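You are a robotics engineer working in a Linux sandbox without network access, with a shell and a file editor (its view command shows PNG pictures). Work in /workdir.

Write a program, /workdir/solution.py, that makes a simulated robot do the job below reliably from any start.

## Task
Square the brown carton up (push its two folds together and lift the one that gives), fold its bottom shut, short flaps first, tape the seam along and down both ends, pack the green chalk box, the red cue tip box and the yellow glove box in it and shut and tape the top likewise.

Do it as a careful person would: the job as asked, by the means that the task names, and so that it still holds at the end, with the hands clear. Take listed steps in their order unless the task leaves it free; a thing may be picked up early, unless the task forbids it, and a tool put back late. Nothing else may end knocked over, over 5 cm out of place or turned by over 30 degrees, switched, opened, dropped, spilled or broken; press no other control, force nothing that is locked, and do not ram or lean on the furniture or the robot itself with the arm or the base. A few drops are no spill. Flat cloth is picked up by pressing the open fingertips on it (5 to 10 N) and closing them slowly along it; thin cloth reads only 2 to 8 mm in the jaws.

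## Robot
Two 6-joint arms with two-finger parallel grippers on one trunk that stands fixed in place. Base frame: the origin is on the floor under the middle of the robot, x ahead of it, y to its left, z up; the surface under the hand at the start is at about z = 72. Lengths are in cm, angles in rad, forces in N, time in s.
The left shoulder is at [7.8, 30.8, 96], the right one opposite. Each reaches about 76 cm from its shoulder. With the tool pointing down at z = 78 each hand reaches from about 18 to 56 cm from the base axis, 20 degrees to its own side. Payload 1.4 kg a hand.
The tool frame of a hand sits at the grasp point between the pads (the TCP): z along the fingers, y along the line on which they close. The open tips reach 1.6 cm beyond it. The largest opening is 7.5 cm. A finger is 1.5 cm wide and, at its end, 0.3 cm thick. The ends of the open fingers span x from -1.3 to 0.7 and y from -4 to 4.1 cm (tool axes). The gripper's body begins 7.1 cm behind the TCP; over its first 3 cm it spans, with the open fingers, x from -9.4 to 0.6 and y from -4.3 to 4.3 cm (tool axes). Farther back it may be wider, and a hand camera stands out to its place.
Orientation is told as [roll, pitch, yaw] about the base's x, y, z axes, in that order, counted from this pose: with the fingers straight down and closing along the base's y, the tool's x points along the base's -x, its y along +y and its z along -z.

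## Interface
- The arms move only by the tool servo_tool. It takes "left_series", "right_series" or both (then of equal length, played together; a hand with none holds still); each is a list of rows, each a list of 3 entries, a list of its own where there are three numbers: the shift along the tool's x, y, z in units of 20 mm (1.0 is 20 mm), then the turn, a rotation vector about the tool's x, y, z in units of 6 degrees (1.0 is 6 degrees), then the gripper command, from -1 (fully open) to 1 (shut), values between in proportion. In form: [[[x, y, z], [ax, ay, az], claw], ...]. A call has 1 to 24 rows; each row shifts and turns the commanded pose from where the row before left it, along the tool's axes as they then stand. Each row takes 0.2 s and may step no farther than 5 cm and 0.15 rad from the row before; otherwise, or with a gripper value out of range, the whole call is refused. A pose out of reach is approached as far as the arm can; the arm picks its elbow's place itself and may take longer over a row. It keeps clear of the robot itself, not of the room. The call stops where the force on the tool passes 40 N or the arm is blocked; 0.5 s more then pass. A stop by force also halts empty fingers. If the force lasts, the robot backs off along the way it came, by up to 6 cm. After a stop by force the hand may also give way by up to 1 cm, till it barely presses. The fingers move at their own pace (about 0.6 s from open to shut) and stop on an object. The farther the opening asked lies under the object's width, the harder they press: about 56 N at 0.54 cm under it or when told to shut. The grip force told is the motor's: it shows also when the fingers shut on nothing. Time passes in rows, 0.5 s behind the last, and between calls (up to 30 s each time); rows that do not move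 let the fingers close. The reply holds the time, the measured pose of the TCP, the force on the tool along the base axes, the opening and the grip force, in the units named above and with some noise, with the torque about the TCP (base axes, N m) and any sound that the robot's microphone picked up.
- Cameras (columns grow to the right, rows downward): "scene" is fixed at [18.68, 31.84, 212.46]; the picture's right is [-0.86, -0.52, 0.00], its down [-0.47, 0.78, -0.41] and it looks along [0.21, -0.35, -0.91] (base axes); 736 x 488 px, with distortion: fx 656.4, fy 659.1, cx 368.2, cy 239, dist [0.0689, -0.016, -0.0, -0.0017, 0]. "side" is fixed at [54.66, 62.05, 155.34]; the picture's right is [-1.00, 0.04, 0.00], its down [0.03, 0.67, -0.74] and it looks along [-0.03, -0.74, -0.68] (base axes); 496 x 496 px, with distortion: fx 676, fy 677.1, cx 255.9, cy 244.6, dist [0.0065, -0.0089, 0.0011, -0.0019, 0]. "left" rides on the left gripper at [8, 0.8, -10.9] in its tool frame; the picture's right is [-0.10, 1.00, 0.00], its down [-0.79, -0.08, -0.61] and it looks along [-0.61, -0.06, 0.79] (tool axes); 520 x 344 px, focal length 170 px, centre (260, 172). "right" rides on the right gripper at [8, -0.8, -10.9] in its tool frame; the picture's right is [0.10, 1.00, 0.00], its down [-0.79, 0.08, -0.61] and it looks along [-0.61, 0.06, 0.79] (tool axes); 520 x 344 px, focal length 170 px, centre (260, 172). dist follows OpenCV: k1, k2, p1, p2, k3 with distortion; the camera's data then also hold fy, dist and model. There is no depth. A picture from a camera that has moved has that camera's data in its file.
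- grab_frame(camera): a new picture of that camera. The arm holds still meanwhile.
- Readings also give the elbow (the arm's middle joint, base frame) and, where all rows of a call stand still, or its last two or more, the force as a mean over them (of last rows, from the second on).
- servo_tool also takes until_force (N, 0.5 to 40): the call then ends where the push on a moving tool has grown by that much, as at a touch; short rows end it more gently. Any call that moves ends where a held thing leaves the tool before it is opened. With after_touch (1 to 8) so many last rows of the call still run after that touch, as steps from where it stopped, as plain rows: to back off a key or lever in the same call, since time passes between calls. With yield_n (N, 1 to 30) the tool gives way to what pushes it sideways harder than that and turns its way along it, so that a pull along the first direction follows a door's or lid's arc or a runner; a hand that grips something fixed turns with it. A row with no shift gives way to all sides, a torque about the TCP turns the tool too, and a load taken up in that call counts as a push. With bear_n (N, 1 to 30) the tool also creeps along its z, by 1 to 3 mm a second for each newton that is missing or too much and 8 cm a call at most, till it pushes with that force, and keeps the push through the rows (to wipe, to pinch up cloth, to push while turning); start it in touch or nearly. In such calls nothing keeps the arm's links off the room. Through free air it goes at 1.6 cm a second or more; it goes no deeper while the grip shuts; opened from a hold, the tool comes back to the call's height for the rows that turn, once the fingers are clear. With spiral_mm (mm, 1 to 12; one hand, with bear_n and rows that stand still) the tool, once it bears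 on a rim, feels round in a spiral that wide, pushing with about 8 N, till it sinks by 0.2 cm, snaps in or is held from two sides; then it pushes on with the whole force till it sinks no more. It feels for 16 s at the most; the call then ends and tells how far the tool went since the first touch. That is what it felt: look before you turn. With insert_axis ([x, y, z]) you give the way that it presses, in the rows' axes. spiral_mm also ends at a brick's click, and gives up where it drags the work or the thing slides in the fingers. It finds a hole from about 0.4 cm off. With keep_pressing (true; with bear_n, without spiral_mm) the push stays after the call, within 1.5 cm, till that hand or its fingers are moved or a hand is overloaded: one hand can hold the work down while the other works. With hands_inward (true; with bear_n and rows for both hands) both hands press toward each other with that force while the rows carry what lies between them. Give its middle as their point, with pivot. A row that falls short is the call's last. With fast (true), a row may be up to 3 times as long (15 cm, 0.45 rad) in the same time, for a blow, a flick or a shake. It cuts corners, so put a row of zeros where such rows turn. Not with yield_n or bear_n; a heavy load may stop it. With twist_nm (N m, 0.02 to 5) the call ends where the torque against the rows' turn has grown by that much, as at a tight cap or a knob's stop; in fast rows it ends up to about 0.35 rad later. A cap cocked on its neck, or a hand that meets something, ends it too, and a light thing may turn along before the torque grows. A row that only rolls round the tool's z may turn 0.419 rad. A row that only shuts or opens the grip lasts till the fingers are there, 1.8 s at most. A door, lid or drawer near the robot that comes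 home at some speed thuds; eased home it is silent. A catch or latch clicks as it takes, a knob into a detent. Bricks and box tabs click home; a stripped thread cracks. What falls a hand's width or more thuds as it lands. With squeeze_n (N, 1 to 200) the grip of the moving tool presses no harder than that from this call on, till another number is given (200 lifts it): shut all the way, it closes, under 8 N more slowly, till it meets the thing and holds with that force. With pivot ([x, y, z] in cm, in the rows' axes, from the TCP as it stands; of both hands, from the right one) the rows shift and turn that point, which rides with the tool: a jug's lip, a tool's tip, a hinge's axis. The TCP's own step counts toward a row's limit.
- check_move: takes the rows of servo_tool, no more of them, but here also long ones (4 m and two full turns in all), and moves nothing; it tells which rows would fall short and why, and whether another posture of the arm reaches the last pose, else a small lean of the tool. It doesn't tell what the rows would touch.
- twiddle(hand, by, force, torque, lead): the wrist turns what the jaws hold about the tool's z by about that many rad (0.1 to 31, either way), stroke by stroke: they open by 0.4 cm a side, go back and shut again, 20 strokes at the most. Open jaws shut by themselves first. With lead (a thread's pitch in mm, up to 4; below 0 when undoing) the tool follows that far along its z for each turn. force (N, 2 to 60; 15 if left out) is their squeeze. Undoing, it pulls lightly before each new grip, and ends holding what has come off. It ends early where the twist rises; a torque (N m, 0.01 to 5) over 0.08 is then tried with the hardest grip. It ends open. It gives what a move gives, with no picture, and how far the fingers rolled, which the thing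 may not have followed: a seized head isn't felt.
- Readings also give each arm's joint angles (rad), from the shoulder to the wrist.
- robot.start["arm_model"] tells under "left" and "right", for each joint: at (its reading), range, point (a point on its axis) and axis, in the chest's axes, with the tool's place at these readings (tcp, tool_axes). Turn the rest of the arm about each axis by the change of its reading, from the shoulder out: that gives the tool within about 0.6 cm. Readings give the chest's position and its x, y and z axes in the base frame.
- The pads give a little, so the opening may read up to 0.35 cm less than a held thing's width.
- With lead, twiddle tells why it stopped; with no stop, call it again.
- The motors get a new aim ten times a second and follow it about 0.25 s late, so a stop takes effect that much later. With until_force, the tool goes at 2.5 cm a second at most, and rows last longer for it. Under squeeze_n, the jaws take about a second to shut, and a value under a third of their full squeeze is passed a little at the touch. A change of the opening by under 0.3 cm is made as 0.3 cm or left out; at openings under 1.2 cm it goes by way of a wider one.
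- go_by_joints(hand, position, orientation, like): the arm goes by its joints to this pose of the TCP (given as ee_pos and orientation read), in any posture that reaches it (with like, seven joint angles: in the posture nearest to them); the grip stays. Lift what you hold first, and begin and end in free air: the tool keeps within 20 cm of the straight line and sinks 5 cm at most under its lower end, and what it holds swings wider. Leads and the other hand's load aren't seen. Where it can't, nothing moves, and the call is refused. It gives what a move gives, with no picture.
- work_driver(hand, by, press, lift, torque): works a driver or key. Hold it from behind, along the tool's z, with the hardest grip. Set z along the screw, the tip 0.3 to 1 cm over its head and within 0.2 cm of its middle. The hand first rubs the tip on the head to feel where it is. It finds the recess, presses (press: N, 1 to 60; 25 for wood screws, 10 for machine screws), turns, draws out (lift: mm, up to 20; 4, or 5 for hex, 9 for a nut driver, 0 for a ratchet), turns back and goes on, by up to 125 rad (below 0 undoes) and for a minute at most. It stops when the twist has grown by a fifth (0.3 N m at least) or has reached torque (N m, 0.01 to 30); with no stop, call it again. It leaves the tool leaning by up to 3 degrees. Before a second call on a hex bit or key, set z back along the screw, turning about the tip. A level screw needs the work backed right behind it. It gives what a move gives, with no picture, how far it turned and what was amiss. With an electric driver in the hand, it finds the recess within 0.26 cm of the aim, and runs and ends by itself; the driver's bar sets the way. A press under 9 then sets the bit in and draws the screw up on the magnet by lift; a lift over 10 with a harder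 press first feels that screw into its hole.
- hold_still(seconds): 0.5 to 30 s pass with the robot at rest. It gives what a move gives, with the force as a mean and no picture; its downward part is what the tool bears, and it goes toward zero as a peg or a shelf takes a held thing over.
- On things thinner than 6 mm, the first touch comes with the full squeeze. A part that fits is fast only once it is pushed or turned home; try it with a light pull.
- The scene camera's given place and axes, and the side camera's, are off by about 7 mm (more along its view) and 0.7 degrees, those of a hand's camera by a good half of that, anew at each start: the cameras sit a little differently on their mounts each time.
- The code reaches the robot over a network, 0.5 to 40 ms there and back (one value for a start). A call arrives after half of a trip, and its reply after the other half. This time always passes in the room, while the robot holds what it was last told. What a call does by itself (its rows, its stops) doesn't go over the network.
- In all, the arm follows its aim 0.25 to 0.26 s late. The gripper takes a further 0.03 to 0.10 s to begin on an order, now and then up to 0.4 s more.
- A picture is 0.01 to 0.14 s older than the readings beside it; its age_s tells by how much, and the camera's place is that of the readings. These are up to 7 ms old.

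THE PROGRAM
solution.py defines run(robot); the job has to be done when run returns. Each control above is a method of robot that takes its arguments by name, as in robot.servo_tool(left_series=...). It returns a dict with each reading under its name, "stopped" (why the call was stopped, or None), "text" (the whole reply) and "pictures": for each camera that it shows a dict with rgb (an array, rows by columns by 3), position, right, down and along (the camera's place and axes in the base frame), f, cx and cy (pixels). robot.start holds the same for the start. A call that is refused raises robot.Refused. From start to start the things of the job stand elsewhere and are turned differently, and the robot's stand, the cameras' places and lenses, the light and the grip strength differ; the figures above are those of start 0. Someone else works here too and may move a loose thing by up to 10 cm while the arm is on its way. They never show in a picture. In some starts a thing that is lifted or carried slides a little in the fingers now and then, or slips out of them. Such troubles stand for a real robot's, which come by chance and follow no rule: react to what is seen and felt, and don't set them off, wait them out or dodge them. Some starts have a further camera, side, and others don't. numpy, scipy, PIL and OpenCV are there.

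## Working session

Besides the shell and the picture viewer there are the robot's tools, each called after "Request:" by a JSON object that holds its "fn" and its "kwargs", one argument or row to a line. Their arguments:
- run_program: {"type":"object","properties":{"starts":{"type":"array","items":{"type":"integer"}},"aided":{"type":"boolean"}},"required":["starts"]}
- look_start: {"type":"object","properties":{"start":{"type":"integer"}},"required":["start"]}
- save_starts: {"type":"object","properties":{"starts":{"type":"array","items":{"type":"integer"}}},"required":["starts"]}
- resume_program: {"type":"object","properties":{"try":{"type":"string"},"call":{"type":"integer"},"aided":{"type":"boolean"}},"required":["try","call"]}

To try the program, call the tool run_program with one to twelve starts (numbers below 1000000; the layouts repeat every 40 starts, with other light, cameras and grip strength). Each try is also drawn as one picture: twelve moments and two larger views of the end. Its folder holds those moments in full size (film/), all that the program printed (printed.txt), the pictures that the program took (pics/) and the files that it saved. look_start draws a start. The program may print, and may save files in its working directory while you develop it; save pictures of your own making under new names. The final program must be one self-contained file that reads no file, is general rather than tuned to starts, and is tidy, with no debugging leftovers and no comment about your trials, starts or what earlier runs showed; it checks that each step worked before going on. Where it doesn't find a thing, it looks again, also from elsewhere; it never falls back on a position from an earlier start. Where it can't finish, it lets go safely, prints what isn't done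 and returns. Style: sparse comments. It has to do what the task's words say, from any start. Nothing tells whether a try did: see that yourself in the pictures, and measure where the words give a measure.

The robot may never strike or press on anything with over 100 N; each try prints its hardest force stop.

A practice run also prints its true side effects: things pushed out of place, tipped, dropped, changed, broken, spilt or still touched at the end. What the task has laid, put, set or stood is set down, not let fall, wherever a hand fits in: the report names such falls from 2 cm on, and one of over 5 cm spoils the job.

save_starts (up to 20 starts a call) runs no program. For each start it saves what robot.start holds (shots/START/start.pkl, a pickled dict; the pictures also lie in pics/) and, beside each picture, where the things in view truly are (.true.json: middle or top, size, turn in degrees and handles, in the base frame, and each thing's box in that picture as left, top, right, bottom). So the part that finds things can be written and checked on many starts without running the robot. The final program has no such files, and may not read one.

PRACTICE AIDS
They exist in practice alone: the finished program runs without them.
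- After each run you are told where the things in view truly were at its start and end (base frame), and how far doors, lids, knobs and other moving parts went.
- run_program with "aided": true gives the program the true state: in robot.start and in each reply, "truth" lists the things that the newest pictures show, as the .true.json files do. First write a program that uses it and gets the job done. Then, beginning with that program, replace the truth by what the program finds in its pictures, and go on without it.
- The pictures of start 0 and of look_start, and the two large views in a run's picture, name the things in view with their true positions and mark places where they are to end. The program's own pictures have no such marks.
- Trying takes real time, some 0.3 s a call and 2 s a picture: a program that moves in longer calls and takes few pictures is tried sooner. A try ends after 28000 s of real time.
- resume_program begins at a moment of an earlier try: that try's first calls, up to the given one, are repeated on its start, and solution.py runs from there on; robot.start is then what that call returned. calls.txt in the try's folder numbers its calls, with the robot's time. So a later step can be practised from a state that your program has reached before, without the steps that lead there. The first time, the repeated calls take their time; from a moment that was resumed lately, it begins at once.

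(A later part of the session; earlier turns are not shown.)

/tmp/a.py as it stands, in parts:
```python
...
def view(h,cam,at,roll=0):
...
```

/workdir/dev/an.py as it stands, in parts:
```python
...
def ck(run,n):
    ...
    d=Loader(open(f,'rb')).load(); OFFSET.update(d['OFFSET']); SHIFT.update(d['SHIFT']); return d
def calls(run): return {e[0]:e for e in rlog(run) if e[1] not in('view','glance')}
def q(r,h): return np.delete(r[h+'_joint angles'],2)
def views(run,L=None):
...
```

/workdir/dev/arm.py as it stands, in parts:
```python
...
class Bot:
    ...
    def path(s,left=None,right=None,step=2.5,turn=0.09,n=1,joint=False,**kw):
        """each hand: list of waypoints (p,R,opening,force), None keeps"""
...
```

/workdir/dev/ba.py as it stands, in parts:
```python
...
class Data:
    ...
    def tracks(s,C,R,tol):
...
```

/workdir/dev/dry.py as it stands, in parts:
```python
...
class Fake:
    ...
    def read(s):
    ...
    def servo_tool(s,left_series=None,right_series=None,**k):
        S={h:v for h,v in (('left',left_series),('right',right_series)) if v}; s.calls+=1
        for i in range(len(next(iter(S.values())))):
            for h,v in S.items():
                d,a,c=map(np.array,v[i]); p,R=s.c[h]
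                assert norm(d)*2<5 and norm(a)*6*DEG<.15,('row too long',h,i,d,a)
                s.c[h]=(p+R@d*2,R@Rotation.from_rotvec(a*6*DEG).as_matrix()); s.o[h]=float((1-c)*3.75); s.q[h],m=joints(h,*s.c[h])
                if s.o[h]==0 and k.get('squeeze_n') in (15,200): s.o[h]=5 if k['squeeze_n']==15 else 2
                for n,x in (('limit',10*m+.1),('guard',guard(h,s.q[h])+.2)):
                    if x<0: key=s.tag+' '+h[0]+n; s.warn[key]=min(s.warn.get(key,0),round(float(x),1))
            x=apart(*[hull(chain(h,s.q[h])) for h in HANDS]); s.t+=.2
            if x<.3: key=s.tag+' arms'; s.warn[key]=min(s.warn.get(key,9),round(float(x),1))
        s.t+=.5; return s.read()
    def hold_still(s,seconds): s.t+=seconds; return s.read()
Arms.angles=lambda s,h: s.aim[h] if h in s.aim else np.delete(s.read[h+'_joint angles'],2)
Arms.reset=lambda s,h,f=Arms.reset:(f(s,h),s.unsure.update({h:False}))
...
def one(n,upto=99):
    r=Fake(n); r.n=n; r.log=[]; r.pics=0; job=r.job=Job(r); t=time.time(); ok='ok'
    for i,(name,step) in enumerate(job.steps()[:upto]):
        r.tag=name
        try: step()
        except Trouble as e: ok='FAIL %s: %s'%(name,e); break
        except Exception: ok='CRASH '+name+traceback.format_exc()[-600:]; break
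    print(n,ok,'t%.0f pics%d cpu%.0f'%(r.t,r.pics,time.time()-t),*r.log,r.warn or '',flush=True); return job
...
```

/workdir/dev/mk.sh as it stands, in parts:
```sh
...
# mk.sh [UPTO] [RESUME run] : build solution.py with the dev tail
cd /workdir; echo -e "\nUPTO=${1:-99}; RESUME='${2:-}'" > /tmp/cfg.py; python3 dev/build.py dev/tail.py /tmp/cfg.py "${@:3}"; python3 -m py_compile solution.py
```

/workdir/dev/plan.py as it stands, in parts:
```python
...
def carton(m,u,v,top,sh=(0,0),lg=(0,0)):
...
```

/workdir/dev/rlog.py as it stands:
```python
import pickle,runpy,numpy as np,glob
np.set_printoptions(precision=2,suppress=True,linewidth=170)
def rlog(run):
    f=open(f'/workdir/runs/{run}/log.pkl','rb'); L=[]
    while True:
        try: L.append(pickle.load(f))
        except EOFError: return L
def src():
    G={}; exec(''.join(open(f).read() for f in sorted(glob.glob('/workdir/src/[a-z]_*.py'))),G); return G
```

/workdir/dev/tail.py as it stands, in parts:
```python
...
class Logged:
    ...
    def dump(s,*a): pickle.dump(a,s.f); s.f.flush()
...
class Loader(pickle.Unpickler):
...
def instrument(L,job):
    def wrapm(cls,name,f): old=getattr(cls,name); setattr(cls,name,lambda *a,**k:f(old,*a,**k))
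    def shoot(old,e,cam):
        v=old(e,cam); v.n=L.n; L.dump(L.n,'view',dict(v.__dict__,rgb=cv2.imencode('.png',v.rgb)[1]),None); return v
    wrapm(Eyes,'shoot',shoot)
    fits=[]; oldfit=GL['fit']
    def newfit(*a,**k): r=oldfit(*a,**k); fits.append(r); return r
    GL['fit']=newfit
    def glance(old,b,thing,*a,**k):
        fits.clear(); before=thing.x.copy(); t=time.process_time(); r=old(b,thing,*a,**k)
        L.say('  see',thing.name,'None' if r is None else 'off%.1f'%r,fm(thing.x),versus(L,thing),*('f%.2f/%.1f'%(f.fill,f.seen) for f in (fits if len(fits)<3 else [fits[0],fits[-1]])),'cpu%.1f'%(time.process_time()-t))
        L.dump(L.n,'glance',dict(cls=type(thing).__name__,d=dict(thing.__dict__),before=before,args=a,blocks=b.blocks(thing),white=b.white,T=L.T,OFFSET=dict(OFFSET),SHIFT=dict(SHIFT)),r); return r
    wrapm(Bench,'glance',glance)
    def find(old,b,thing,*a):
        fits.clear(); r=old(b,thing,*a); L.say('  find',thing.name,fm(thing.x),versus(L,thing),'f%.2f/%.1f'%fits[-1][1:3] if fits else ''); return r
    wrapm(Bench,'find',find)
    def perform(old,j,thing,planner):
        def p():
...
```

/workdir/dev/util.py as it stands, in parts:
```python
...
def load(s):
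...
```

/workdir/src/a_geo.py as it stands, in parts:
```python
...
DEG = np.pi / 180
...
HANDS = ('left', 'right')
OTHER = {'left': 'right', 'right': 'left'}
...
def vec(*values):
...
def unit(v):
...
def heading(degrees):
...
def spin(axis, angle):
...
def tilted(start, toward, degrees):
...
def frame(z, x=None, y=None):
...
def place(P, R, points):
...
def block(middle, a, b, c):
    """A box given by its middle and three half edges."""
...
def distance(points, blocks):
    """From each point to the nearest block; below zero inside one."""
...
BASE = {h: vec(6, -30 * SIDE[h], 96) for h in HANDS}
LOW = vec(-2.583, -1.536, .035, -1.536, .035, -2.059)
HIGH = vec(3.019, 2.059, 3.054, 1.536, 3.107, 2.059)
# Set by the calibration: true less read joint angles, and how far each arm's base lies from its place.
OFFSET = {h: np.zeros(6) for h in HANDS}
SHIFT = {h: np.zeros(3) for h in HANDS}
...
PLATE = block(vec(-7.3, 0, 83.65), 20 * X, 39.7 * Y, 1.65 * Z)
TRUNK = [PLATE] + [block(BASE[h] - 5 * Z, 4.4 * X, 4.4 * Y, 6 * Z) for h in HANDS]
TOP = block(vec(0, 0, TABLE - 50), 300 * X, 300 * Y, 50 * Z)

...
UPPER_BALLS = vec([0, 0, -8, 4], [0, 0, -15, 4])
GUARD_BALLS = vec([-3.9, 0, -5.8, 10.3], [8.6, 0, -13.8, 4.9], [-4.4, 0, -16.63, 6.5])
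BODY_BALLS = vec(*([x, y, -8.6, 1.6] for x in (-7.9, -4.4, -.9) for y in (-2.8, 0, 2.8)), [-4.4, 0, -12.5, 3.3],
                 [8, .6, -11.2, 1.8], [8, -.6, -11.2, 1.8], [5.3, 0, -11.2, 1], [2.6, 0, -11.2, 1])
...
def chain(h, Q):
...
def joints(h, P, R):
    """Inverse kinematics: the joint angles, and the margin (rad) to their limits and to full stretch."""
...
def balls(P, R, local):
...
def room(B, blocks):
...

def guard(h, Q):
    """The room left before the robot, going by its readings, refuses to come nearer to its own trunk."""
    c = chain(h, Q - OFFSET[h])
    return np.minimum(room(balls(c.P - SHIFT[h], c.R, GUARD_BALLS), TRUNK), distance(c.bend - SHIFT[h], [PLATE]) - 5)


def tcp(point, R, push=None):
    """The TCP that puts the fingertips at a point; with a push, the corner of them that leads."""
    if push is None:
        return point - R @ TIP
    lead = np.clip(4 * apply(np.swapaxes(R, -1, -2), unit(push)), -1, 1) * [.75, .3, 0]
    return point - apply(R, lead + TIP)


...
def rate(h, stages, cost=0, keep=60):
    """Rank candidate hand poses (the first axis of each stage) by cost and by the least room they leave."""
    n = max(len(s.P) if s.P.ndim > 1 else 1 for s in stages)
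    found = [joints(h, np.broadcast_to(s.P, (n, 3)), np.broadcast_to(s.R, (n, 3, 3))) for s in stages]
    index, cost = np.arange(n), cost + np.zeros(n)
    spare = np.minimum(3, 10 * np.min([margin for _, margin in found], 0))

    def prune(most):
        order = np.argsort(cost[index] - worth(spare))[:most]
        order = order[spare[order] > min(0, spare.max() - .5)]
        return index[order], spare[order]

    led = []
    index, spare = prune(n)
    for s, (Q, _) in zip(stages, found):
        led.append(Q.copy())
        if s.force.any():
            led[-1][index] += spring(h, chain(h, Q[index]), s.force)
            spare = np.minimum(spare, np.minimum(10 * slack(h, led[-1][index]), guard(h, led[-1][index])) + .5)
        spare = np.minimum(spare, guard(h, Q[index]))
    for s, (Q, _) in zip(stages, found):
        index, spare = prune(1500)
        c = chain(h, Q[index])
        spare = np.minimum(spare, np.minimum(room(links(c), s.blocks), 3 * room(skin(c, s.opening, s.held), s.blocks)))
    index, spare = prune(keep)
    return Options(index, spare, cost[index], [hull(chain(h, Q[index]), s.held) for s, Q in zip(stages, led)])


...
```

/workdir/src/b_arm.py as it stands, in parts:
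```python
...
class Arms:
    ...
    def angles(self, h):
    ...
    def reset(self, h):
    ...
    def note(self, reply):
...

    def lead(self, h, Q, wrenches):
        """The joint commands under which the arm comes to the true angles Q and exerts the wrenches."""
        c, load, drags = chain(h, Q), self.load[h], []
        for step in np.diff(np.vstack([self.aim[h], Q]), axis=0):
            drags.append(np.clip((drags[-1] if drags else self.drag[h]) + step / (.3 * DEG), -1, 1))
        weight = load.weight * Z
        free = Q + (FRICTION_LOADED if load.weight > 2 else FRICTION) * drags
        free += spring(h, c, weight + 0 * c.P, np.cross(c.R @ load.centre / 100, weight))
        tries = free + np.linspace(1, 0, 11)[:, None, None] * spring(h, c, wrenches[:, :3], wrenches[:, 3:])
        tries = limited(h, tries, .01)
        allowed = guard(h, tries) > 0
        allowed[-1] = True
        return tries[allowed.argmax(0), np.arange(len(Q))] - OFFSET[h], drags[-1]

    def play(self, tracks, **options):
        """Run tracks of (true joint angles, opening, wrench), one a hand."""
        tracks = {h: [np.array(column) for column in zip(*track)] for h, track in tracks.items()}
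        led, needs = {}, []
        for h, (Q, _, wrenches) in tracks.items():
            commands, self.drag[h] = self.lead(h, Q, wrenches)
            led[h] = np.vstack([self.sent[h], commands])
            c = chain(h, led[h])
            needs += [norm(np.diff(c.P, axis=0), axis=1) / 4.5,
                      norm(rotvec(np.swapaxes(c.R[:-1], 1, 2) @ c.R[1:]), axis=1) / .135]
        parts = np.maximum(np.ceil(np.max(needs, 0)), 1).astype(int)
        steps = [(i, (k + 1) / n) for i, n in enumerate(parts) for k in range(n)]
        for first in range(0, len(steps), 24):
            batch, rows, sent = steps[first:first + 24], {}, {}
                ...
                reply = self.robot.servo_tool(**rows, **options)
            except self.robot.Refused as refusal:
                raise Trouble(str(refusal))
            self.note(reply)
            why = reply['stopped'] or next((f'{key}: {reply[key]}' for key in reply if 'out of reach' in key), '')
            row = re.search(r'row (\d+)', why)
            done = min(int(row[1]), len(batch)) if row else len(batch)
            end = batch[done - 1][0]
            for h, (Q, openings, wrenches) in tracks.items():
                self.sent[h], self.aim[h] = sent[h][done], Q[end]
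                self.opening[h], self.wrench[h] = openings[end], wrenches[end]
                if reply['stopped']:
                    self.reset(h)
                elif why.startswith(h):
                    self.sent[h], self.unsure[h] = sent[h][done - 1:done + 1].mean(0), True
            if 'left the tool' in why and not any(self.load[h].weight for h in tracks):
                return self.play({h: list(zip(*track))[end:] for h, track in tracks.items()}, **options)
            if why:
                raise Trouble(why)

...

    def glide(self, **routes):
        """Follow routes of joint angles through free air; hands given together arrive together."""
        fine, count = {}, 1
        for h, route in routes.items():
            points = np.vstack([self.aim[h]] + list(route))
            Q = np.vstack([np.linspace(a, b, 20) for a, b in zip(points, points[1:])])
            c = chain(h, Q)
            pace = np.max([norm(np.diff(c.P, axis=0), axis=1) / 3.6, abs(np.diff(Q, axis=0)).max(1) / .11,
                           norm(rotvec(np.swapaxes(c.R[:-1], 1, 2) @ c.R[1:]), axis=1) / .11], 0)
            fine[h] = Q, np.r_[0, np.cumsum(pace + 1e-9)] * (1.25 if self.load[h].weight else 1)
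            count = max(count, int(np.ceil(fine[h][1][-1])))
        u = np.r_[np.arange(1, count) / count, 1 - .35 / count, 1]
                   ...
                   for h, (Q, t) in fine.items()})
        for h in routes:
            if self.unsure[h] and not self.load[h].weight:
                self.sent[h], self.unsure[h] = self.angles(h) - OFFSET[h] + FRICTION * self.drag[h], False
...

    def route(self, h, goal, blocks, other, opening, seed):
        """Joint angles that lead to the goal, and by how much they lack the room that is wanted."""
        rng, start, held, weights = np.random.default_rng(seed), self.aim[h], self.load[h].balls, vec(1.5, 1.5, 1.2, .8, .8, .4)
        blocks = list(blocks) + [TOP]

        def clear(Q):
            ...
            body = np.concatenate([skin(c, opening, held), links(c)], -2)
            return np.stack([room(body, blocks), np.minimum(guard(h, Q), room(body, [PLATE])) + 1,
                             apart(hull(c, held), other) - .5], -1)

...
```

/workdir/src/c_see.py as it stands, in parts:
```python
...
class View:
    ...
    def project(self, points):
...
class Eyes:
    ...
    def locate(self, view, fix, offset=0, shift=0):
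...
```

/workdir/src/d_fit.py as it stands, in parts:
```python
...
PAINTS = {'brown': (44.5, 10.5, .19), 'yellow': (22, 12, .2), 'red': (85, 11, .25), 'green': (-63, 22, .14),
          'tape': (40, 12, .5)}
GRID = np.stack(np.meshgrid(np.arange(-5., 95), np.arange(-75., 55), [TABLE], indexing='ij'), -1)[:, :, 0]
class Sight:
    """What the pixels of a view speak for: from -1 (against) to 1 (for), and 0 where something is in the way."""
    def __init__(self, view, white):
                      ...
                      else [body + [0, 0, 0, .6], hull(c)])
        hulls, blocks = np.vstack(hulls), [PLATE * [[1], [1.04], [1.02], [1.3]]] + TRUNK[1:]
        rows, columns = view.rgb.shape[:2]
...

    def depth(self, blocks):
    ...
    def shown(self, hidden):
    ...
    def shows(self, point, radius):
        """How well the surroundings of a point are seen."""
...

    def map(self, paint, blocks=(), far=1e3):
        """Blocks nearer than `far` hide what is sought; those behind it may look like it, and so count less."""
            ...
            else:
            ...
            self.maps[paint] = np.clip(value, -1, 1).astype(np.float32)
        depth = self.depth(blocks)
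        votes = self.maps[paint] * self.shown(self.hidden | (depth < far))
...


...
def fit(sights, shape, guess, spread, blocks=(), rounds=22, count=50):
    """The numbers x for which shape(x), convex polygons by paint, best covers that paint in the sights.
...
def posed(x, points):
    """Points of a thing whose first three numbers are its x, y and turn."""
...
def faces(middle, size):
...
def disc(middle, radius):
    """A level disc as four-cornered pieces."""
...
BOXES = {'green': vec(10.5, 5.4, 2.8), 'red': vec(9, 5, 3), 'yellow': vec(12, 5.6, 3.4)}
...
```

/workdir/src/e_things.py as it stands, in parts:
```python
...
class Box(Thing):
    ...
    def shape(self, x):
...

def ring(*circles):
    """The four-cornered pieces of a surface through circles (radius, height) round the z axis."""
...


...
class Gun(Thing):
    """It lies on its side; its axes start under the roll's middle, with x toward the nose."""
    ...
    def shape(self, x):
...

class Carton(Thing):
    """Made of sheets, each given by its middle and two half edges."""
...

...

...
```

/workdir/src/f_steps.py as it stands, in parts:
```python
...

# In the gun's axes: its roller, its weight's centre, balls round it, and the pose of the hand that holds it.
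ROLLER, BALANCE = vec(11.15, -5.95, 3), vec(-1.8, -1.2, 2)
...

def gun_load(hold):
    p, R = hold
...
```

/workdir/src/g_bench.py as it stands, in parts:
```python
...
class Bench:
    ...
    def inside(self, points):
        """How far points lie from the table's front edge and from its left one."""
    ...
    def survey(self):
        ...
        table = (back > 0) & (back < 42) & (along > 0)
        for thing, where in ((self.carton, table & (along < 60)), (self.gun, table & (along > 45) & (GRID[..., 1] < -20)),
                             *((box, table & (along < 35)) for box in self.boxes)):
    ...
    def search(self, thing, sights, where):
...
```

Request:
{"fn": "run_program", "kwargs": {
  "starts": [2],
  "aided": true
}}

```text
start 2: the program ran to its end; ended at 20 s after 701 calls; force stops 0; side effects: none; picture: runs/074_start2/film.png
truly, at the start (base frame, cm): brown carton middle [49.1, -1.1, 72.2], turned -135.0 degrees; green chalk box middle [50.1, 25.5, 73.4], turned 30.0 degrees; brown carton inside top [46.0, 2.1, 79.8], turned -135.0 degrees; red cue tip box middle [65.9, 17.1, 73.5], turned -142.0 degrees; yellow glove box middle [70.9, 5.9, 73.7], turned -83.0 degrees; brown carton back bottom flap middle [32.3, -5.4, 73.1], turned to 0.0 degrees (shut 90.0, open 0.0); brown carton left bottom flap middle [45.6, 7.4, 72.8], turned to 0.0 degrees (shut 90.0, open 0.0); brown carton right bottom flap middle [30.1, -8.1, 72.4], turned to -0.0 degrees (shut 90.0, open 0.0); brown carton front bottom flap middle [42.9, 5.2, 72.2], turned to 0.0 degrees (shut 90.0, open 0.0); brown carton back wall middle [38.5, -11.7, 73.1], turned to 178.0 degrees (shut 90.0, open 0.0); red tape gun middle [19.7, -24.6, 74.9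], turned -45.0 degrees; brown carton left wall middle [51.6, 1.4, 72.8], turned to 2.0 degrees (shut 90.0, open 0.0); brown carton back top flap middle [44.8, -17.9, 73.1], turned to 0.0 degrees (shut 90.0, open 0.0); brown carton front top flap middle [55.4, -7.3, 72.2], turned to 0.0 degrees (shut 90.0, open 0.0); brown carton left top flap middle [57.6, -4.6, 72.8], turned to 0.0 degrees (shut 90.0, open 0.0)
truly, at the end (base frame, cm): brown carton middle [49.1, -1.1, 72.2], turned -135.0 degrees; green chalk box middle [50.1, 25.5, 73.4], turned 30.0 degrees; brown carton inside top [46.0, 2.1, 79.8], turned -135.0 degrees; red cue tip box middle [65.9, 17.1, 73.5], turned -142.0 degrees; yellow glove box middle [70.9, 5.9, 73.7], turned -83.0 degrees; brown carton back top flap middle [44.8, -17.9, 73.1], turned to 0.0 degrees (shut 90.0, open 0.0); carton leaflet middle [67.8, -30.3, 85.3], turned -135.0 degrees; red tape gun middle [19.7, -24.6, 74.9], turned -45.0 degrees; brown carton right wall middle [36.0, -14.2, 72.4], turned to 2.0 degrees (shut 90.0, open 0.0); brown carton back wall middle [38.5, -11.7, 73.1], turned to 178.0 degrees (shut 90.0, open 0.0); brown carton right bottom flap middle [30.1, -8.1, 72.4], turned to -0.0 degrees (shut 90.0, open 0.0); brown carton back bottom flap middle [32.3, -5.4, 73.1], turned to 0.0 degrees (shut 90.0, open 0.0); brown carton front top flap middle [55.4, -7.3, 72.2], turned to 0.0 degrees (shut 90.0, open 0.0)
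truly, parts that move: brown carton back bottom flap turns from 90 (shut) to 0 (open) degrees: 0 at the start, 0 to 0 on the way, 0 at the end; brown carton left bottom flap turns from 90 (shut) to 0 (open) degrees: 0 at the start, 0 to 0 on the way, 0 at the end; brown carton right bottom flap turns from 90 (shut) to 0 (open) degrees: -0 at the start, -0 to -0 on the way, -0 at the end; brown carton front bottom flap turns from 90 (shut) to 0 (open) degrees: 0 at the start, 0 to 0 on the way, 0 at the end; brown carton back wall turns from 90 (shut) to 0 (open) degrees: 178 at the start, 178 to 178 on the way, 178 at the end; brown carton left wall turns from 90 (shut) to 0 (open) degrees: 2 at the start, 2 to 2 on the way, 2 at the end; brown carton back top flap turns from 90 (shut) to 0 (open) degrees: 0 at the start, 0 to 0 on the way, 0 at the end; brown carton front top flap turns from 90 (shut) to 0 (open) degrees: 0 at the start, 0 to 0 on the way, 0 at the end
```

```bash
cd /workdir && cat > dev/keepfit5.py <<'E'
from an import *
from scipy.optimize import least_squares
def data(run):
    edge=[];free=[]
    for Q,t in pickle.load(open(f'/workdir/runs/{run}_start2/chk.pkl','rb')):
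        m=re.search(r'\(row (\d+): ([^;]*); short by ([\d.]+)',t)
        if not m: free.append(Q[-1]); continue
        k=int(m[1])-4
        if 'body' in m[2] and k>=1: edge.append(Q[k]+(Q[k-1]-Q[k])*min(float(m[3])/.5,1))
    return chain('right',np.array(edge)),chain('right',np.array(free))
D={7.5:data('073'),0:data('074')}
def d(P,lo,hi): e=np.maximum(lo-P,P-hi); return norm(np.maximum(e,0),axis=-1)+np.minimum(e.max(-1),0)
NF,NB=5,3
def parts(x,c,w):
    k=x[8:].reshape(-1,3); L=np.vstack([k[:NF]+[0,w/2,0],k[NF:NF+NB]]); L=np.vstack([L,L*[1,-1,1],k[NF+NB:]])
    P=np.concatenate([place(c.P,c.R,L),c.cuff[:,None],c.bend[:,None]],1); r=np.zeros(P.shape[1]); r[-2:]=x[6:8]
    return np.minimum(d(P,vec(-30,-x[1],x[3]),vec(x[0],x[1],x[2])),d(P,vec(0,-30-x[4],80),vec(6+x[4],-30+x[4],x[5])))-r-3
x0=np.r_[14.5,42,84.7,80.4,3.2,100,2.5,3.6, -.2,0,.7, -.2,.8,-2.5, -.2,1.7,-5.8, -4.7,1.8,-6, -8.6,1.5,-5.8,  -8.6,3,-8, -.2,3,-8, -4.4,3,-8, 9,-.9,-12.2, 4,-1.4,-12]
r=least_squares(lambda x:np.concatenate([np.r_[parts(x,c,w).min(1),np.minimum(parts(x,f,w).min(1),0)] for w,(c,f) in D.items()]+[(x-x0)*.1]),x0,loss='soft_l1',f_scale=.2,max_nfev=80)
x=r.x; print(x[:8].round(1),x[8:].reshape(-1,3).round(1).tolist())
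for w,(c,f) in D.items(): p=parts(x,c,w); print(len(p),np.percentile(p.min(1),[1,5,50,95,99]),np.bincount(p.argmin(1)),np.percentile(parts(x,c,7.5-w).min(1),[5,50,95]))
E
cd dev && python3 keepfit5.py
```

```text
[ 14.7  42.   84.9  80.3   3.3 100.4   2.2   3.3] [[-0.4, -0.0, 0.3], [-0.3, 0.5, -2.7], [-0.3, 1.6, -5.6], [-4.8, 1.6, -5.5], [-8.4, 1.4, -6.0], [-7.9, 3.1, -7.8], [-0.7, 2.9, -7.2], [-3.3, 3.0, -8.1], [8.9, -0.9, -12.3], [3.0, -0.7, -12.6]]
601 [-1.03 -0.44 -0.    0.5   1.22] [ 58  28  67  21  77   1   2   2  42  18  62  14  26   3   0   0 157   3  14   6] [-0.31  1.37  3.1 ]
572 [-1.24 -0.49  0.01  0.52  1.31] [ 33  19   4   5  22  68  55   8  39  17  18   3   3  26  43   5 175   4  20   5] [-3.04 -1.17  0.4 ]
```

```bash
cd /workdir && python3 - <<'E'
import sys; sys.path.insert(0,'dev')
from an import *
for f in sorted(glob.glob('runs/072_start2/ck*.pkl')):
    n=int(f[-8:-4]); a=ck('072_start2',n)['job'].arms
    print(n,*[(h[0],(a.sent[h]-q(a.read,h))/DEG,a.unsure[h]) for h in HANDS])
d=ck('072_start2',117); a=d['job'].arms; C=calls('072_start2'); p,R=chain('left',a.sent['left'])[:2]
for n in range(118,128):
    rows=C[n][2].get('left_series') if n in C else None
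    for s,t,_ in rows or []:
        p,R=p+R@vec(*s)*2,R@Rotation.from_rotvec(vec(*t)*6*DEG).as_matrix()
        if n==127: print(joints('left',p,R)[0],end=' ')
    if rows: print(n,joints('left',p,R)[0],q(C[n][3],'left'))
E
```

```text
0 ('l', array([0., 0., 0., 0., 0., 0.]), True) ('r', array([0., 0., 0., 0., 0., 0.]), True)
52 ('l', array([-0.36, -1.01,  0.59, -0.41, -0.08,  0.94]), False) ('r', array([ 0.76,  1.19, -1.62,  1.04,  1.52,  1.69]), False)
73 ('l', array([-1.21, -2.15,  1.26,  0.79, -0.21, -0.53]), False) ('r', array([-0.7 ,  0.77, -0.86,  1.24, -1.11,  0.98]), False)
94 ('l', array([-1.18, -2.03,  1.16,  1.18, -0.16, -0.59]), False) ('r', array([-0.57,  0.93, -1.46,  1.43, -0.98,  0.84]), False)
117 ('l', array([  3.48,  12.27, -30.  ,  57.84,   3.03, -13.44]), False) ('r', array([-0.4 ,  0.55, -0.85,  1.03, -0.28,  0.3 ]), False)
141 ('l', array([ 0.56, -2.55, -0.64, -3.05,  1.86,  3.08]), False) ('r', array([-0.71, -0.99,  1.39,  0.79, -0.76,  0.19]), False)
160 ('l', array([-0.25, -2.65,  0.09, -1.61,  0.23,  2.2 ]), False) ('r', array([-0.28,  0.67, -0.09, -0.08,  0.11,  0.  ]), False)
119 [0.5  1.03 1.06 0.86 1.81 1.62] [0.43 0.86 1.33 0.35 2.09 1.58]
123 [0.5  1.07 1.11 0.8  1.81 1.62] [0.43 0.95 1.28 0.35 2.1  1.6 ]
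124 [0.5  1.15 1.15 0.8  1.81 1.61] [0.4  1.08 1.2  0.4  2.1  1.6 ]
125 [0.53 0.89 1.62 0.69 1.8  1.62] [0.42 0.94 1.57 0.18 2.12 1.67]
126 [0.53 0.74 1.52 0.69 1.81 1.64] [0.48 0.73 1.7  0.13 2.13 1.64]
[0.43 0.68 1.63 0.7  1.69 1.56] [0.34 0.62 1.71 0.71 1.6  1.5 ] [0.25 0.55 1.8  0.73 1.5  1.44] [0.16 0.49 1.88 0.74 1.4  1.38] [0.07 0.42 1.97 0.75 1.3  1.32] [-0.02  0.36  2.05  0.76  1.21  1.26] [-0.1   0.3   2.13  0.78  1.12  1.21] [-0.19  0.24  2.21  0.79  1.03  1.15] [-0.27  0.18  2.28  0.8   0.94  1.1 ] [-0.34  0.12  2.36  0.81  0.86  1.05] [-0.42  0.07  2.43  0.82  0.77  1.  ] [-0.49  0.02  2.5   0.83  0.69  0.95] [-0.56 -0.03  2.57  0.84  0.62  0.9 ] [-0.61 -0.07  2.61  0.84  0.57  0.87] [-0.63 -0.08  2.63  0.85  0.54  0.85] 127 [-0.63 -0.08  2.63  0.85  0.54  0.85] [-0.54  0.51  3.04 -0.98  0.51  1.31]
```

```bash
cd /workdir && python3 - <<'E'
import re
p='src/a_geo.py'; s=open(p).read()
s=s.replace("LOW = vec(-2.583,","LOW = vec(-1.6,").replace("HIGH = vec(3.019,","HIGH = vec(1.35,")
s=s.replace("""TOP = block(""","""GUARDED = [block(vec(-5.3, 0, 82.6), 20 * X, 42 * Y, 2.3 * Z)] + [
    block(BASE[h] - 5.6 * Z, 3.3 * X, 3.3 * Y, 10 * Z) for h in HANDS]
TOP = block(""")
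s=s.replace("""GUARD_BALLS = vec([-3.9, 0, -5.8, 10.3], [8.6, 0, -13.8, 4.9], [-4.4, 0, -16.63, 6.5])
""","""GUARD_FINGER = vec([-.4, 0, .3, 0], [-.3, .5, -2.7, 0], [-.3, 1.6, -5.6, 0], [-4.8, 1.6, -5.5, 0], [-8.4, 1.4, -6, 0])
GUARD_BODY = vec([-7.9, 3.1, -7.8, 0], [-.7, 2.9, -7.2, 0], [-3.6, 3, -8.1, 0], [8.9, .9, -12.3, 0], [3, .7, -12.6, 0],
                 [-4.4, 0, -16.63, 2.2])
""")
s=s.replace(s[s.index("def guard("):s.index("def tcp(")],'''def guard(h, Q, opening):
    """The room left before the robot, going by its readings, refuses to come nearer to its own trunk."""
    c, half = chain(h, Q - OFFSET[h]), np.vstack([GUARD_FINGER + [0, opening / 2, 0, 0], GUARD_BODY])
    hand = balls(c.P - SHIFT[h], c.R, np.vstack([half, half[:-1] * [1, -1, 1, 1]]))
    return np.minimum(room(hand, GUARDED), distance(c.bend - SHIFT[h], GUARDED[:1]) - 3.3) - 3.6


''')
s=s.replace("guard(h, led[-1][index])","guard(h, led[-1][index], s.opening)").replace("guard(h, Q[index]))","guard(h, Q[index], s.opening))")
open(p,'w').write(s)
p='src/b_arm.py'; s=open(p).read()
s=s.replace("def lead(self, h, Q, wrenches):","def lead(self, h, Q, opening, wrenches):").replace("guard(h, tries) > 0","guard(h, tries, opening) > 0")
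s=s.replace("for h, (Q, _, wrenches) in tracks.items():\n            commands, self.drag[h] = self.lead(h, Q, wrenches)","for h, (Q, openings, wrenches) in tracks.items():\n            commands, self.drag[h] = self.lead(h, Q, openings.max(), wrenches)")
s=s.replace("np.minimum(guard(h, Q), room(body, [PLATE]))","np.minimum(guard(h, Q, opening), room(body, [PLATE]))")
s=s.replace("""                if reply['stopped']:
                    self.reset(h)
                elif why.startswith(h):
                    self.sent[h], self.unsure[h] = sent[h][done - 1:done + 1].mean(0), True
""","""                if reply['stopped'] and f'({OTHER[h]} hand)' not in why:
                    self.reset(h)
                elif why:
                    self.sent[h], self.unsure[h] = sent[h][done - 1:done + 1].mean(0), True
""")
s=s.replace('''    def glide(self, **routes):
        """Follow routes of joint angles through free air; hands given together arrive together."""
        fine, count = {}, 1
        for h, route in routes.items():
''','''    def settle(self, h):
        """After a stop the pose that the robot holds as its command is not known; name it anew."""
        self.reset(h)
        c = chain(h, self.sent[h])
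        try:
            self.note(self.robot.go_by_joints(
                hand=h, position=(c.P - SHIFT[h]).tolist(), like=np.insert(self.sent[h], 2, 0).tolist(),
                orientation=Rotation.from_matrix(c.R * [-1, 1, -1]).as_euler('xyz').tolist()))
            self.unsure[h] = False
        except self.robot.Refused:
            pass

    def glide(self, **routes):
        """Follow routes of joint angles through free air; hands given together arrive together."""
        fine, count = {}, 1
        for h, route in routes.items():
            if self.unsure[h]:
                self.settle(h)
''')
s=s.replace(s[s.index("        for h in routes:\n            if self.unsure[h] and not"):s.index("\n    def route(")],"")
open(p,'w').write(s)
s=open('dev/dry.py').read().replace("guard(h,s.q[h])+.2","guard(h,s.q[h],s.o[h])+.5").replace("Arms.angles=","G['print']=lambda *a:Fake.now.log.append('!'+str(a[-1])[:14].replace(' ','_'))\nArms.angles=").replace("r=Fake(n);","r=Fake.now=Fake(n);").replace("*r.log,","' '.join(r.log)[-330:],")
open('dev/dry.py','w').write(s)
s=open('dev/tail.py').read().replace("    wrapm(Eyes,'shoot',shoot)\n","""    wrapm(Eyes,'shoot',shoot)
    def play(old,a,*x,**k):
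        try: return old(a,*x,**k)
        finally: L.dump(L.n,'state',{h:(a.aim[h],a.sent[h],a.drag[h],a.wrench[h],a.angles(h),a.load[h].weight) for h in x[0]},None)
    wrapm(Arms,'play',play)
""")
open('dev/tail.py','w').write(s)
s=open('dev/an.py').read().replace("not in('view','glance')","not in('view','glance','state')"); open('dev/an.py','w').write(s)
E
cat >> dev/an.py <<'E'
def survey(run):
    """bench and sights of the tour"""
    d=ck(run,max(n for n in [int(f[-8:-4]) for f in glob.glob(f'/workdir/runs/{run}/ck*.pkl')] if n<60)); b=d['job'].bench; V=list(views(run).values())[:23]
    for v in V: v.C,v.A=v.told; OFFSET0={h:OFFSET[h].copy() for h in HANDS}
    S={h:SHIFT[h].copy() for h in HANDS}
    for v in V:
        if v.camera in HANDS:
            h=v.camera; at,axes=b.eyes.mount[h]; C,A=v.told; v.told=C,A
        v.C,v.A=b.eyes.locate(v,b.eyes.fix[v.camera])
    return d,b,[Sight(v,b.white[v.camera]) for v in V]
def draw(v,shape,x,col=(0,255,0),im=None,k=1):
    im=cv2.resize(v.rgb[...,::-1],None,fx=k,fy=k,interpolation=cv2.INTER_CUBIC) if im is None else im
    for paint,pol in shape(vec(*x)[None]).items(): cv2.polylines(im,np.int32((v.project(pol[0])+.5)*k*16-8),True,col,1,cv2.LINE_AA,4)
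    return im
def crop(im,v,p,r,k=1,size=300):
    c=(v.project(p)+.5)*k; r=r*v.f[0]/norm(p-v.C)*k; M=np.float32([[size/2/r,0,size/2-c[0]*size/2/r],[0,size/2/r,size/2-c[1]*size/2/r]]); return cv2.warpAffine(im,M,(size,size),flags=cv2.INTER_CUBIC)
def sheet(ims,cols,name='a'):
    ims=list(ims)+[0*ims[0]]*(-len(ims)%cols); cv2.imwrite(f'/workdir/v/{name}.jpg',np.vstack([np.hstack(ims[i:i+cols]) for i in range(0,len(ims),cols)]))
def gun_x(T): g=T['red tape gun']; return vec(*(vec(*g['centre'])+spin(2,g['yaw']*DEG)@[3,.9,0])[:2],g['yaw'])
E
python3 - <<'E'
import sys; sys.path.insert(0,'dev')
from an import *
ims=[]
for s in (0,2,13):
    d,b,S=survey(f'072_start{s}'); g=Gun(gun_x(d['T'])); S.sort(key=lambda s:-s.shows(g.at+4*Z,5))
    for s in S[:4]: ims.append(crop(draw(s.view,g.shape,g.x,k=3),s.view,g.at+3*Z,19,3,330))
sheet(ims,4)
E
```

```text
(no output)
```

View /workdir/v/a.jpg

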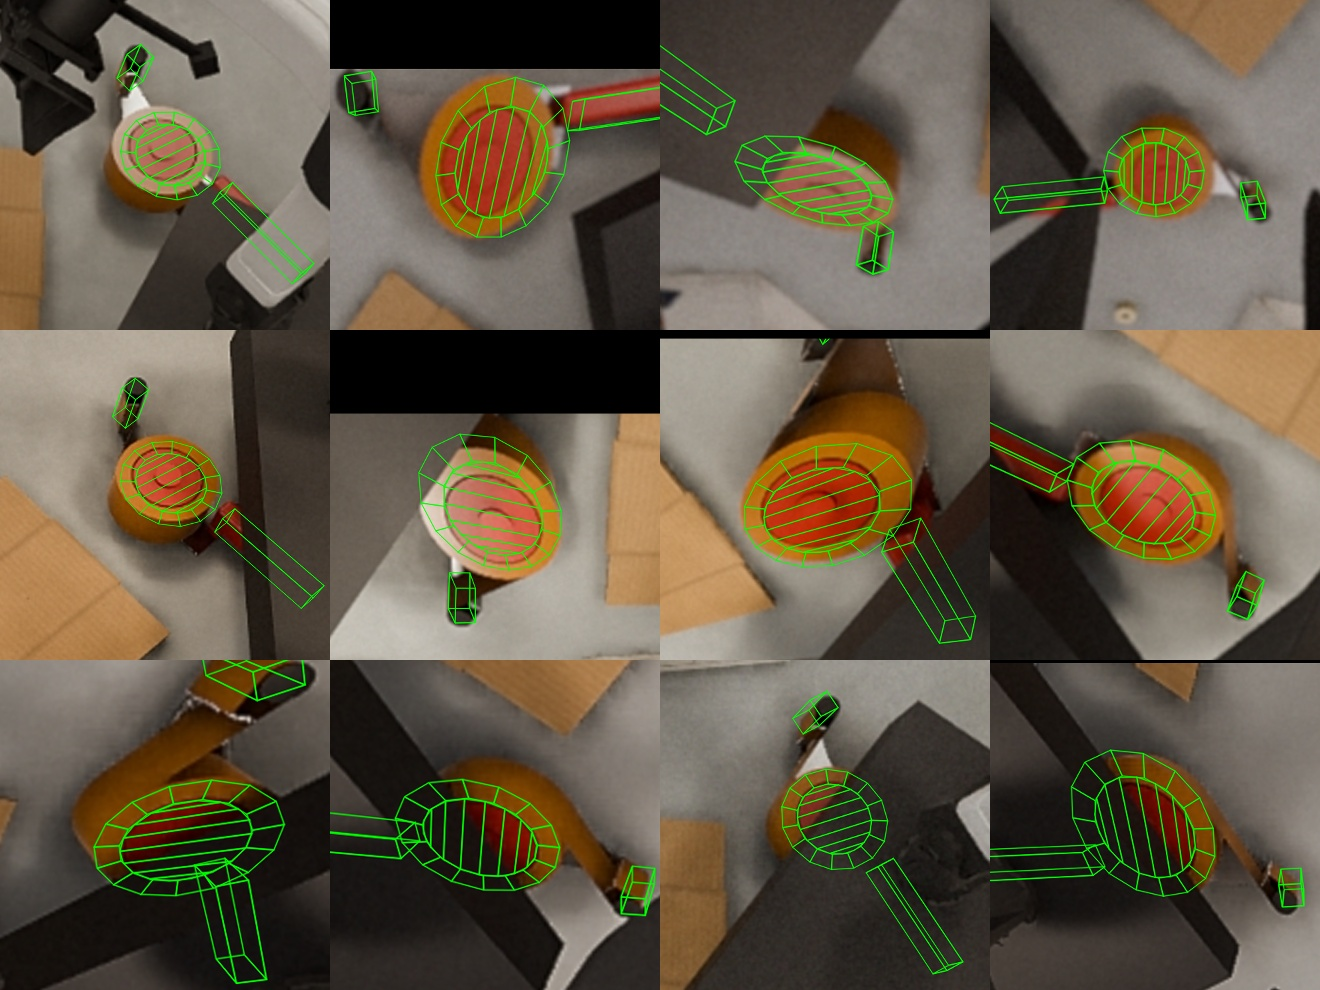

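```bash
cd /workdir && python3 - <<'E'
p='src/d_fit.py'; s=open(p).read()
old=s[s.index("    def map(self"):s.index("        depth = self.depth(blocks)")]
new='''    def likeness(self, paint):
        if paint == 'table':
            return np.minimum(2 - self.strength / .07, (self.level - .52) / .1)
        if paint == 'black':
            return np.minimum(2 - self.strength / .15, (.45 - self.level) / .12)
        if paint == 'roll':
            return np.max([self.likeness('tape'), self.likeness('red'), np.minimum(self.likeness('brown'), 0)], 0)
        hue, tolerance, half = PAINTS[paint]
        value = np.minimum(2 * self.strength / half - 2, (tolerance - abs(self.hue - hue)) / 3)
        label = np.minimum(np.maximum(self.level - 1.1, .4 - self.level) / .1 - 1, 0)
        return np.where(self.strength < .2, np.maximum(value, label), value) if paint in BOXES else value

    def map(self, paint, blocks=(), far=1e3):
        """Blocks nearer than `far` hide what is sought; those behind it may look like it, and so count less."""
        if paint not in self.maps:
            self.maps[paint] = np.clip(self.likeness(paint), -1, 1).astype(np.float32)
'''
s=s.replace(old,new); open(p,'w').write(s)
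E
cat > /tmp/p.py <<'E'
import sys; sys.path.insert(0,'/workdir/dev')
from an import *
ims=[]
for s in (0,2,3,13):
    d,b,S=survey(f'072_start{s}'); g=Gun(gun_x(d['T'])); S.sort(key=lambda s:-s.shows(g.at+4*Z,5)); S=S[:8]
    def P(x,pol): return posed(np.tile(g.x,(len(x),1)),pol[None]+np.c_[x[:,:2],0*x[:,0]][:,None,None]) if 0 else np.array([posed(g.x[None],pol+[a[0],a[1],0])[0] for a in x])
    r=[fit(S,lambda x:{paint:P(x,pol)},[0,0],[1,1]) for paint,pol in (('red',disc(5.45*Z,3.75)),('roll',np.concatenate([disc(5.4*Z,5.4),ring((5.4,.5),(5.4,5.4))])),('red',faces(vec(-12.3,-2.6,2.9),vec(12,1.9,2.8))),('black',faces(vec(11.15,-5.95,2.9),vec(2.1,2.1,5.2))))]
    print(s,*['%s %.2f/%.1f'%(f.x,f.fill,f.seen) for f in r])
    for s in S[:3]: ims+=[crop(s.view.rgb[...,::-1].copy(),s.view,g.at+3*Z,19,1,220),crop(np.uint8(127+127*np.dstack([s.map('black'),s.map('roll'),s.map('red')])),s.view,g.at+3*Z,19,1,220)]
sheet(ims,6)
E
python3 /tmp/p.py
```

```text
0 [ 1.11 -0.35] 0.63/8.3 [ 1.2  -0.18] 0.65/7.1 [ 0.58 -0.58] 0.05/3.2 [ 0.27 -0.03] -0.56/6.9
2 [ 0.82 -0.16] 0.62/8.5 [ 0.8  -0.29] 0.72/7.6 [ 0.75 -0.17] 0.24/3.9 [-0.02 -0.17] -0.45/7.8
3 [ 0.51 -0.45] 0.52/8.3 [ 0.51 -0.45] 0.53/7.3 [-2.78 -0.9 ] -0.66/0.3 [-0.25 -0.61] -0.61/6.7
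13 [-0.13 -0.36] 0.30/5.4 [ 0.14 -0.38] 0.54/5.4 [-0.22  0.55] -1.00/0.0 [-0.78 -0.37] -0.29/7.9
```

View /workdir/v/a.jpg

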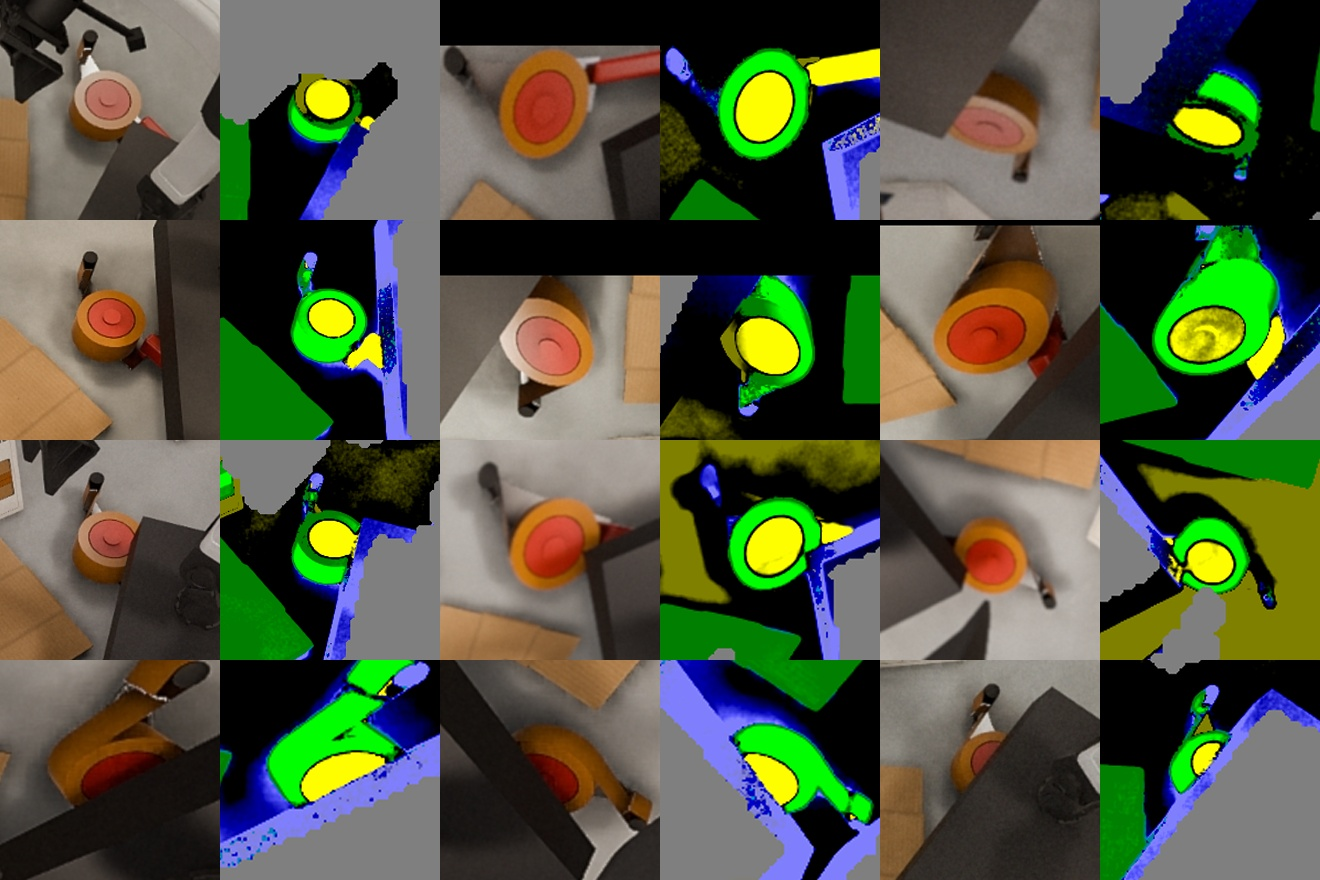

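```bash
cd /workdir && python3 - <<'E'
def sub(p,*pairs):
    s=open(p).read()
    for a,b in zip(pairs[::2],pairs[1::2]):
        assert a in s,(p,a); s=s.replace(a,b)
    open(p,'w').write(s)
open('dev/ed.py','w').write('''def sub(p,*pairs):
    p='/workdir/'+p; s=open(p).read()
    for a,b in zip(pairs[::2],pairs[1::2]):
        assert a in s,(p,a); s=s.replace(a,b)
    open(p,'w').write(s)
def between(p,a,b,new):
    p='/workdir/'+p; s=open(p).read(); i=s.index(a); j=s.index(b,i) if b else len(s); open(p,'w').write(s[:i]+new+s[j:])
''')
import sys; sys.path.insert(0,'dev')
from ed import *
between('src/a_geo.py','PLATE =','TOP =','''PLATE = block(vec(-5.3, 0, 82.6), 20 * X, 42 * Y, 2.3 * Z)
TRUNK = [PLATE] + [block(BASE[h] - 5.6 * Z, 3.3 * X, 3.3 * Y, 10 * Z) for h in HANDS]
''')
sub('src/a_geo.py','room(hand, GUARDED), distance(c.bend - SHIFT[h], GUARDED[:1])','room(hand, TRUNK), distance(c.bend - SHIFT[h], [PLATE])')
sub('src/d_fit.py',"[PLATE * [[1], [1.04], [1.02], [1.3]]] + TRUNK[1:]","[np.vstack([b[0], b[1:] + .4 * unit(b[1:])]) for b in TRUNK]")
between('src/e_things.py','def ring(','class Carton','''def drum(middle, radius, height):
    """The top and the side of an upright cylinder as four-cornered pieces."""
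    rim = middle + radius * heading(np.arange(0, 361, 40))
    return np.concatenate([disc(middle, radius), np.stack([rim[:-1], rim[1:], rim[1:] - height * Z, rim[:-1] - height * Z], 1)])


ROLLER = vec(10.4, -5.9, 3)
GUN_PAINTS = {'roll': drum(5.4 * Z, 5.45, 4.9), 'black': drum(ROLLER + 2.6 * Z, 1.2, .4),
              'red': np.concatenate([disc(5.45 * Z, 3.75), faces(vec(-13, -2.6, 2.9), vec(12, 1.9, 2.8))])}


class Gun(Thing):
    """It lies on its side; its axes start under the roll's middle, with x toward the nose."""
    name, paint, spread, height, across, least = 'tape gun', 'roll', (1, 1, 8), 4, 10, .4

    def parts(self):
        return [block(2.8 * Z, 5.4 * heading(a), 3.1 * heading(a + 90), 2.8 * Z) for a in (0, 60, 120)] + [
            block(vec(7.4, -4.6, 2.9), 4.2 * X, 2.6 * Y, 2.9 * Z), block(vec(-12.2, -2.6, 2.2), 6.9 * X, Y, 2.2 * Z)]

    def rim(self):
        return np.vstack([5.4 * heading(np.arange(0, 360, 30)), np.linspace([-6, -2.6, 0], [-19.1, -2.6, 0], 5),
                          vec([4.3, -6.5, 0], [7.8, -7, 0], [11.6, -7, 0], [11.6, -4.5, 0], [8.3, -2, 0])])

    def shape(self, x):
        return {paint: posed(x, pieces) for paint, pieces in GUN_PAINTS.items()}


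''')
between('src/f_steps.py',"# In the gun's axes","def gun_load",'''# In the gun's axes: its weight's centre, balls round it, and the pose of the hand that holds it.
BALANCE = vec(-2.5, -1.2, 2)
GUN_BALLS = vec([10.4, -5.9, 2.9, 3.1], [5.3, -4.1, 2.9, 3.8], [-17.7, -2.6, 2.9, 2], [-12.7, -2.6, 2.9, 2],
                *(np.r_[2.9 * Z + 2.9 * heading(a), 3.6] for a in range(0, 360, 60)))
HOLD = vec(-9, -2.6, 2.3), frame(tilted(-Z, X, 20), x=X)


''')
sub('src/g_bench.py',"table & (along > 45) & (GRID[..., 1] < -20)","table & (along > 45) & (GRID[..., 1] < -20) & (GRID[..., 0] > 7)")
for f in ('dev/tail.py','dev/an.py','dev/dry.py'): sub(f,'[3,.9,0]','[3.75,.85,0]')
E
cat > /tmp/p.py <<'E'
import sys; sys.path.insert(0,'/workdir/dev')
from an import *
ims=[]
for s in (0,2,3,13):
    d,b,S=survey(f'072_start{s}'); x=gun_x(d['T']); g=b.gun; g.x=vec(0,0,-45); b.loose=[b.carton]; b.fixed=b.fixed[:-1]
    back, along = np.moveaxis(b.inside(GRID), -1, 0); table = (back > 0) & (back < 42) & (along > 0)
    f=b.search(g,S,table & (along > 45) & (GRID[..., 1] < -20) & (GRID[..., 0] > 7)); print(s,f.x-x,f.fill,f.seen,'carton err',(b.carton.x[:2]-d['T']['brown carton']['centre'][:2]))
    S.sort(key=lambda s:-s.shows(vec(*x[:2],76),5))
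    for s in S[:3]: ims+=[crop(np.uint8(draw(s.view,g.shape,f.x)*(.6+.4*s.shown(s.hidden)[...,None])),s.view,vec(*x[:2],75),19,1,220)]
sheet(ims,6)
E
python3 /tmp/p.py
```

```text
0 [ 0.24 -0.3   1.14] 0.6567188345537791 4.1731718945740175 carton err [0.11 0.  ]
2 [-0.04 -0.12  0.13] 0.6920225784984951 4.8051295952312945 carton err [-0.13 -0.07]
3 [-0.56 -0.15  2.  ] 0.6898718389263985 4.0303112008105915 carton err [-0.21 -0.27]
13 [ -0.78   0.16 -43.48] 0.7727510027773989 1.765147894625916 carton err [-0.52 -0.08]
```

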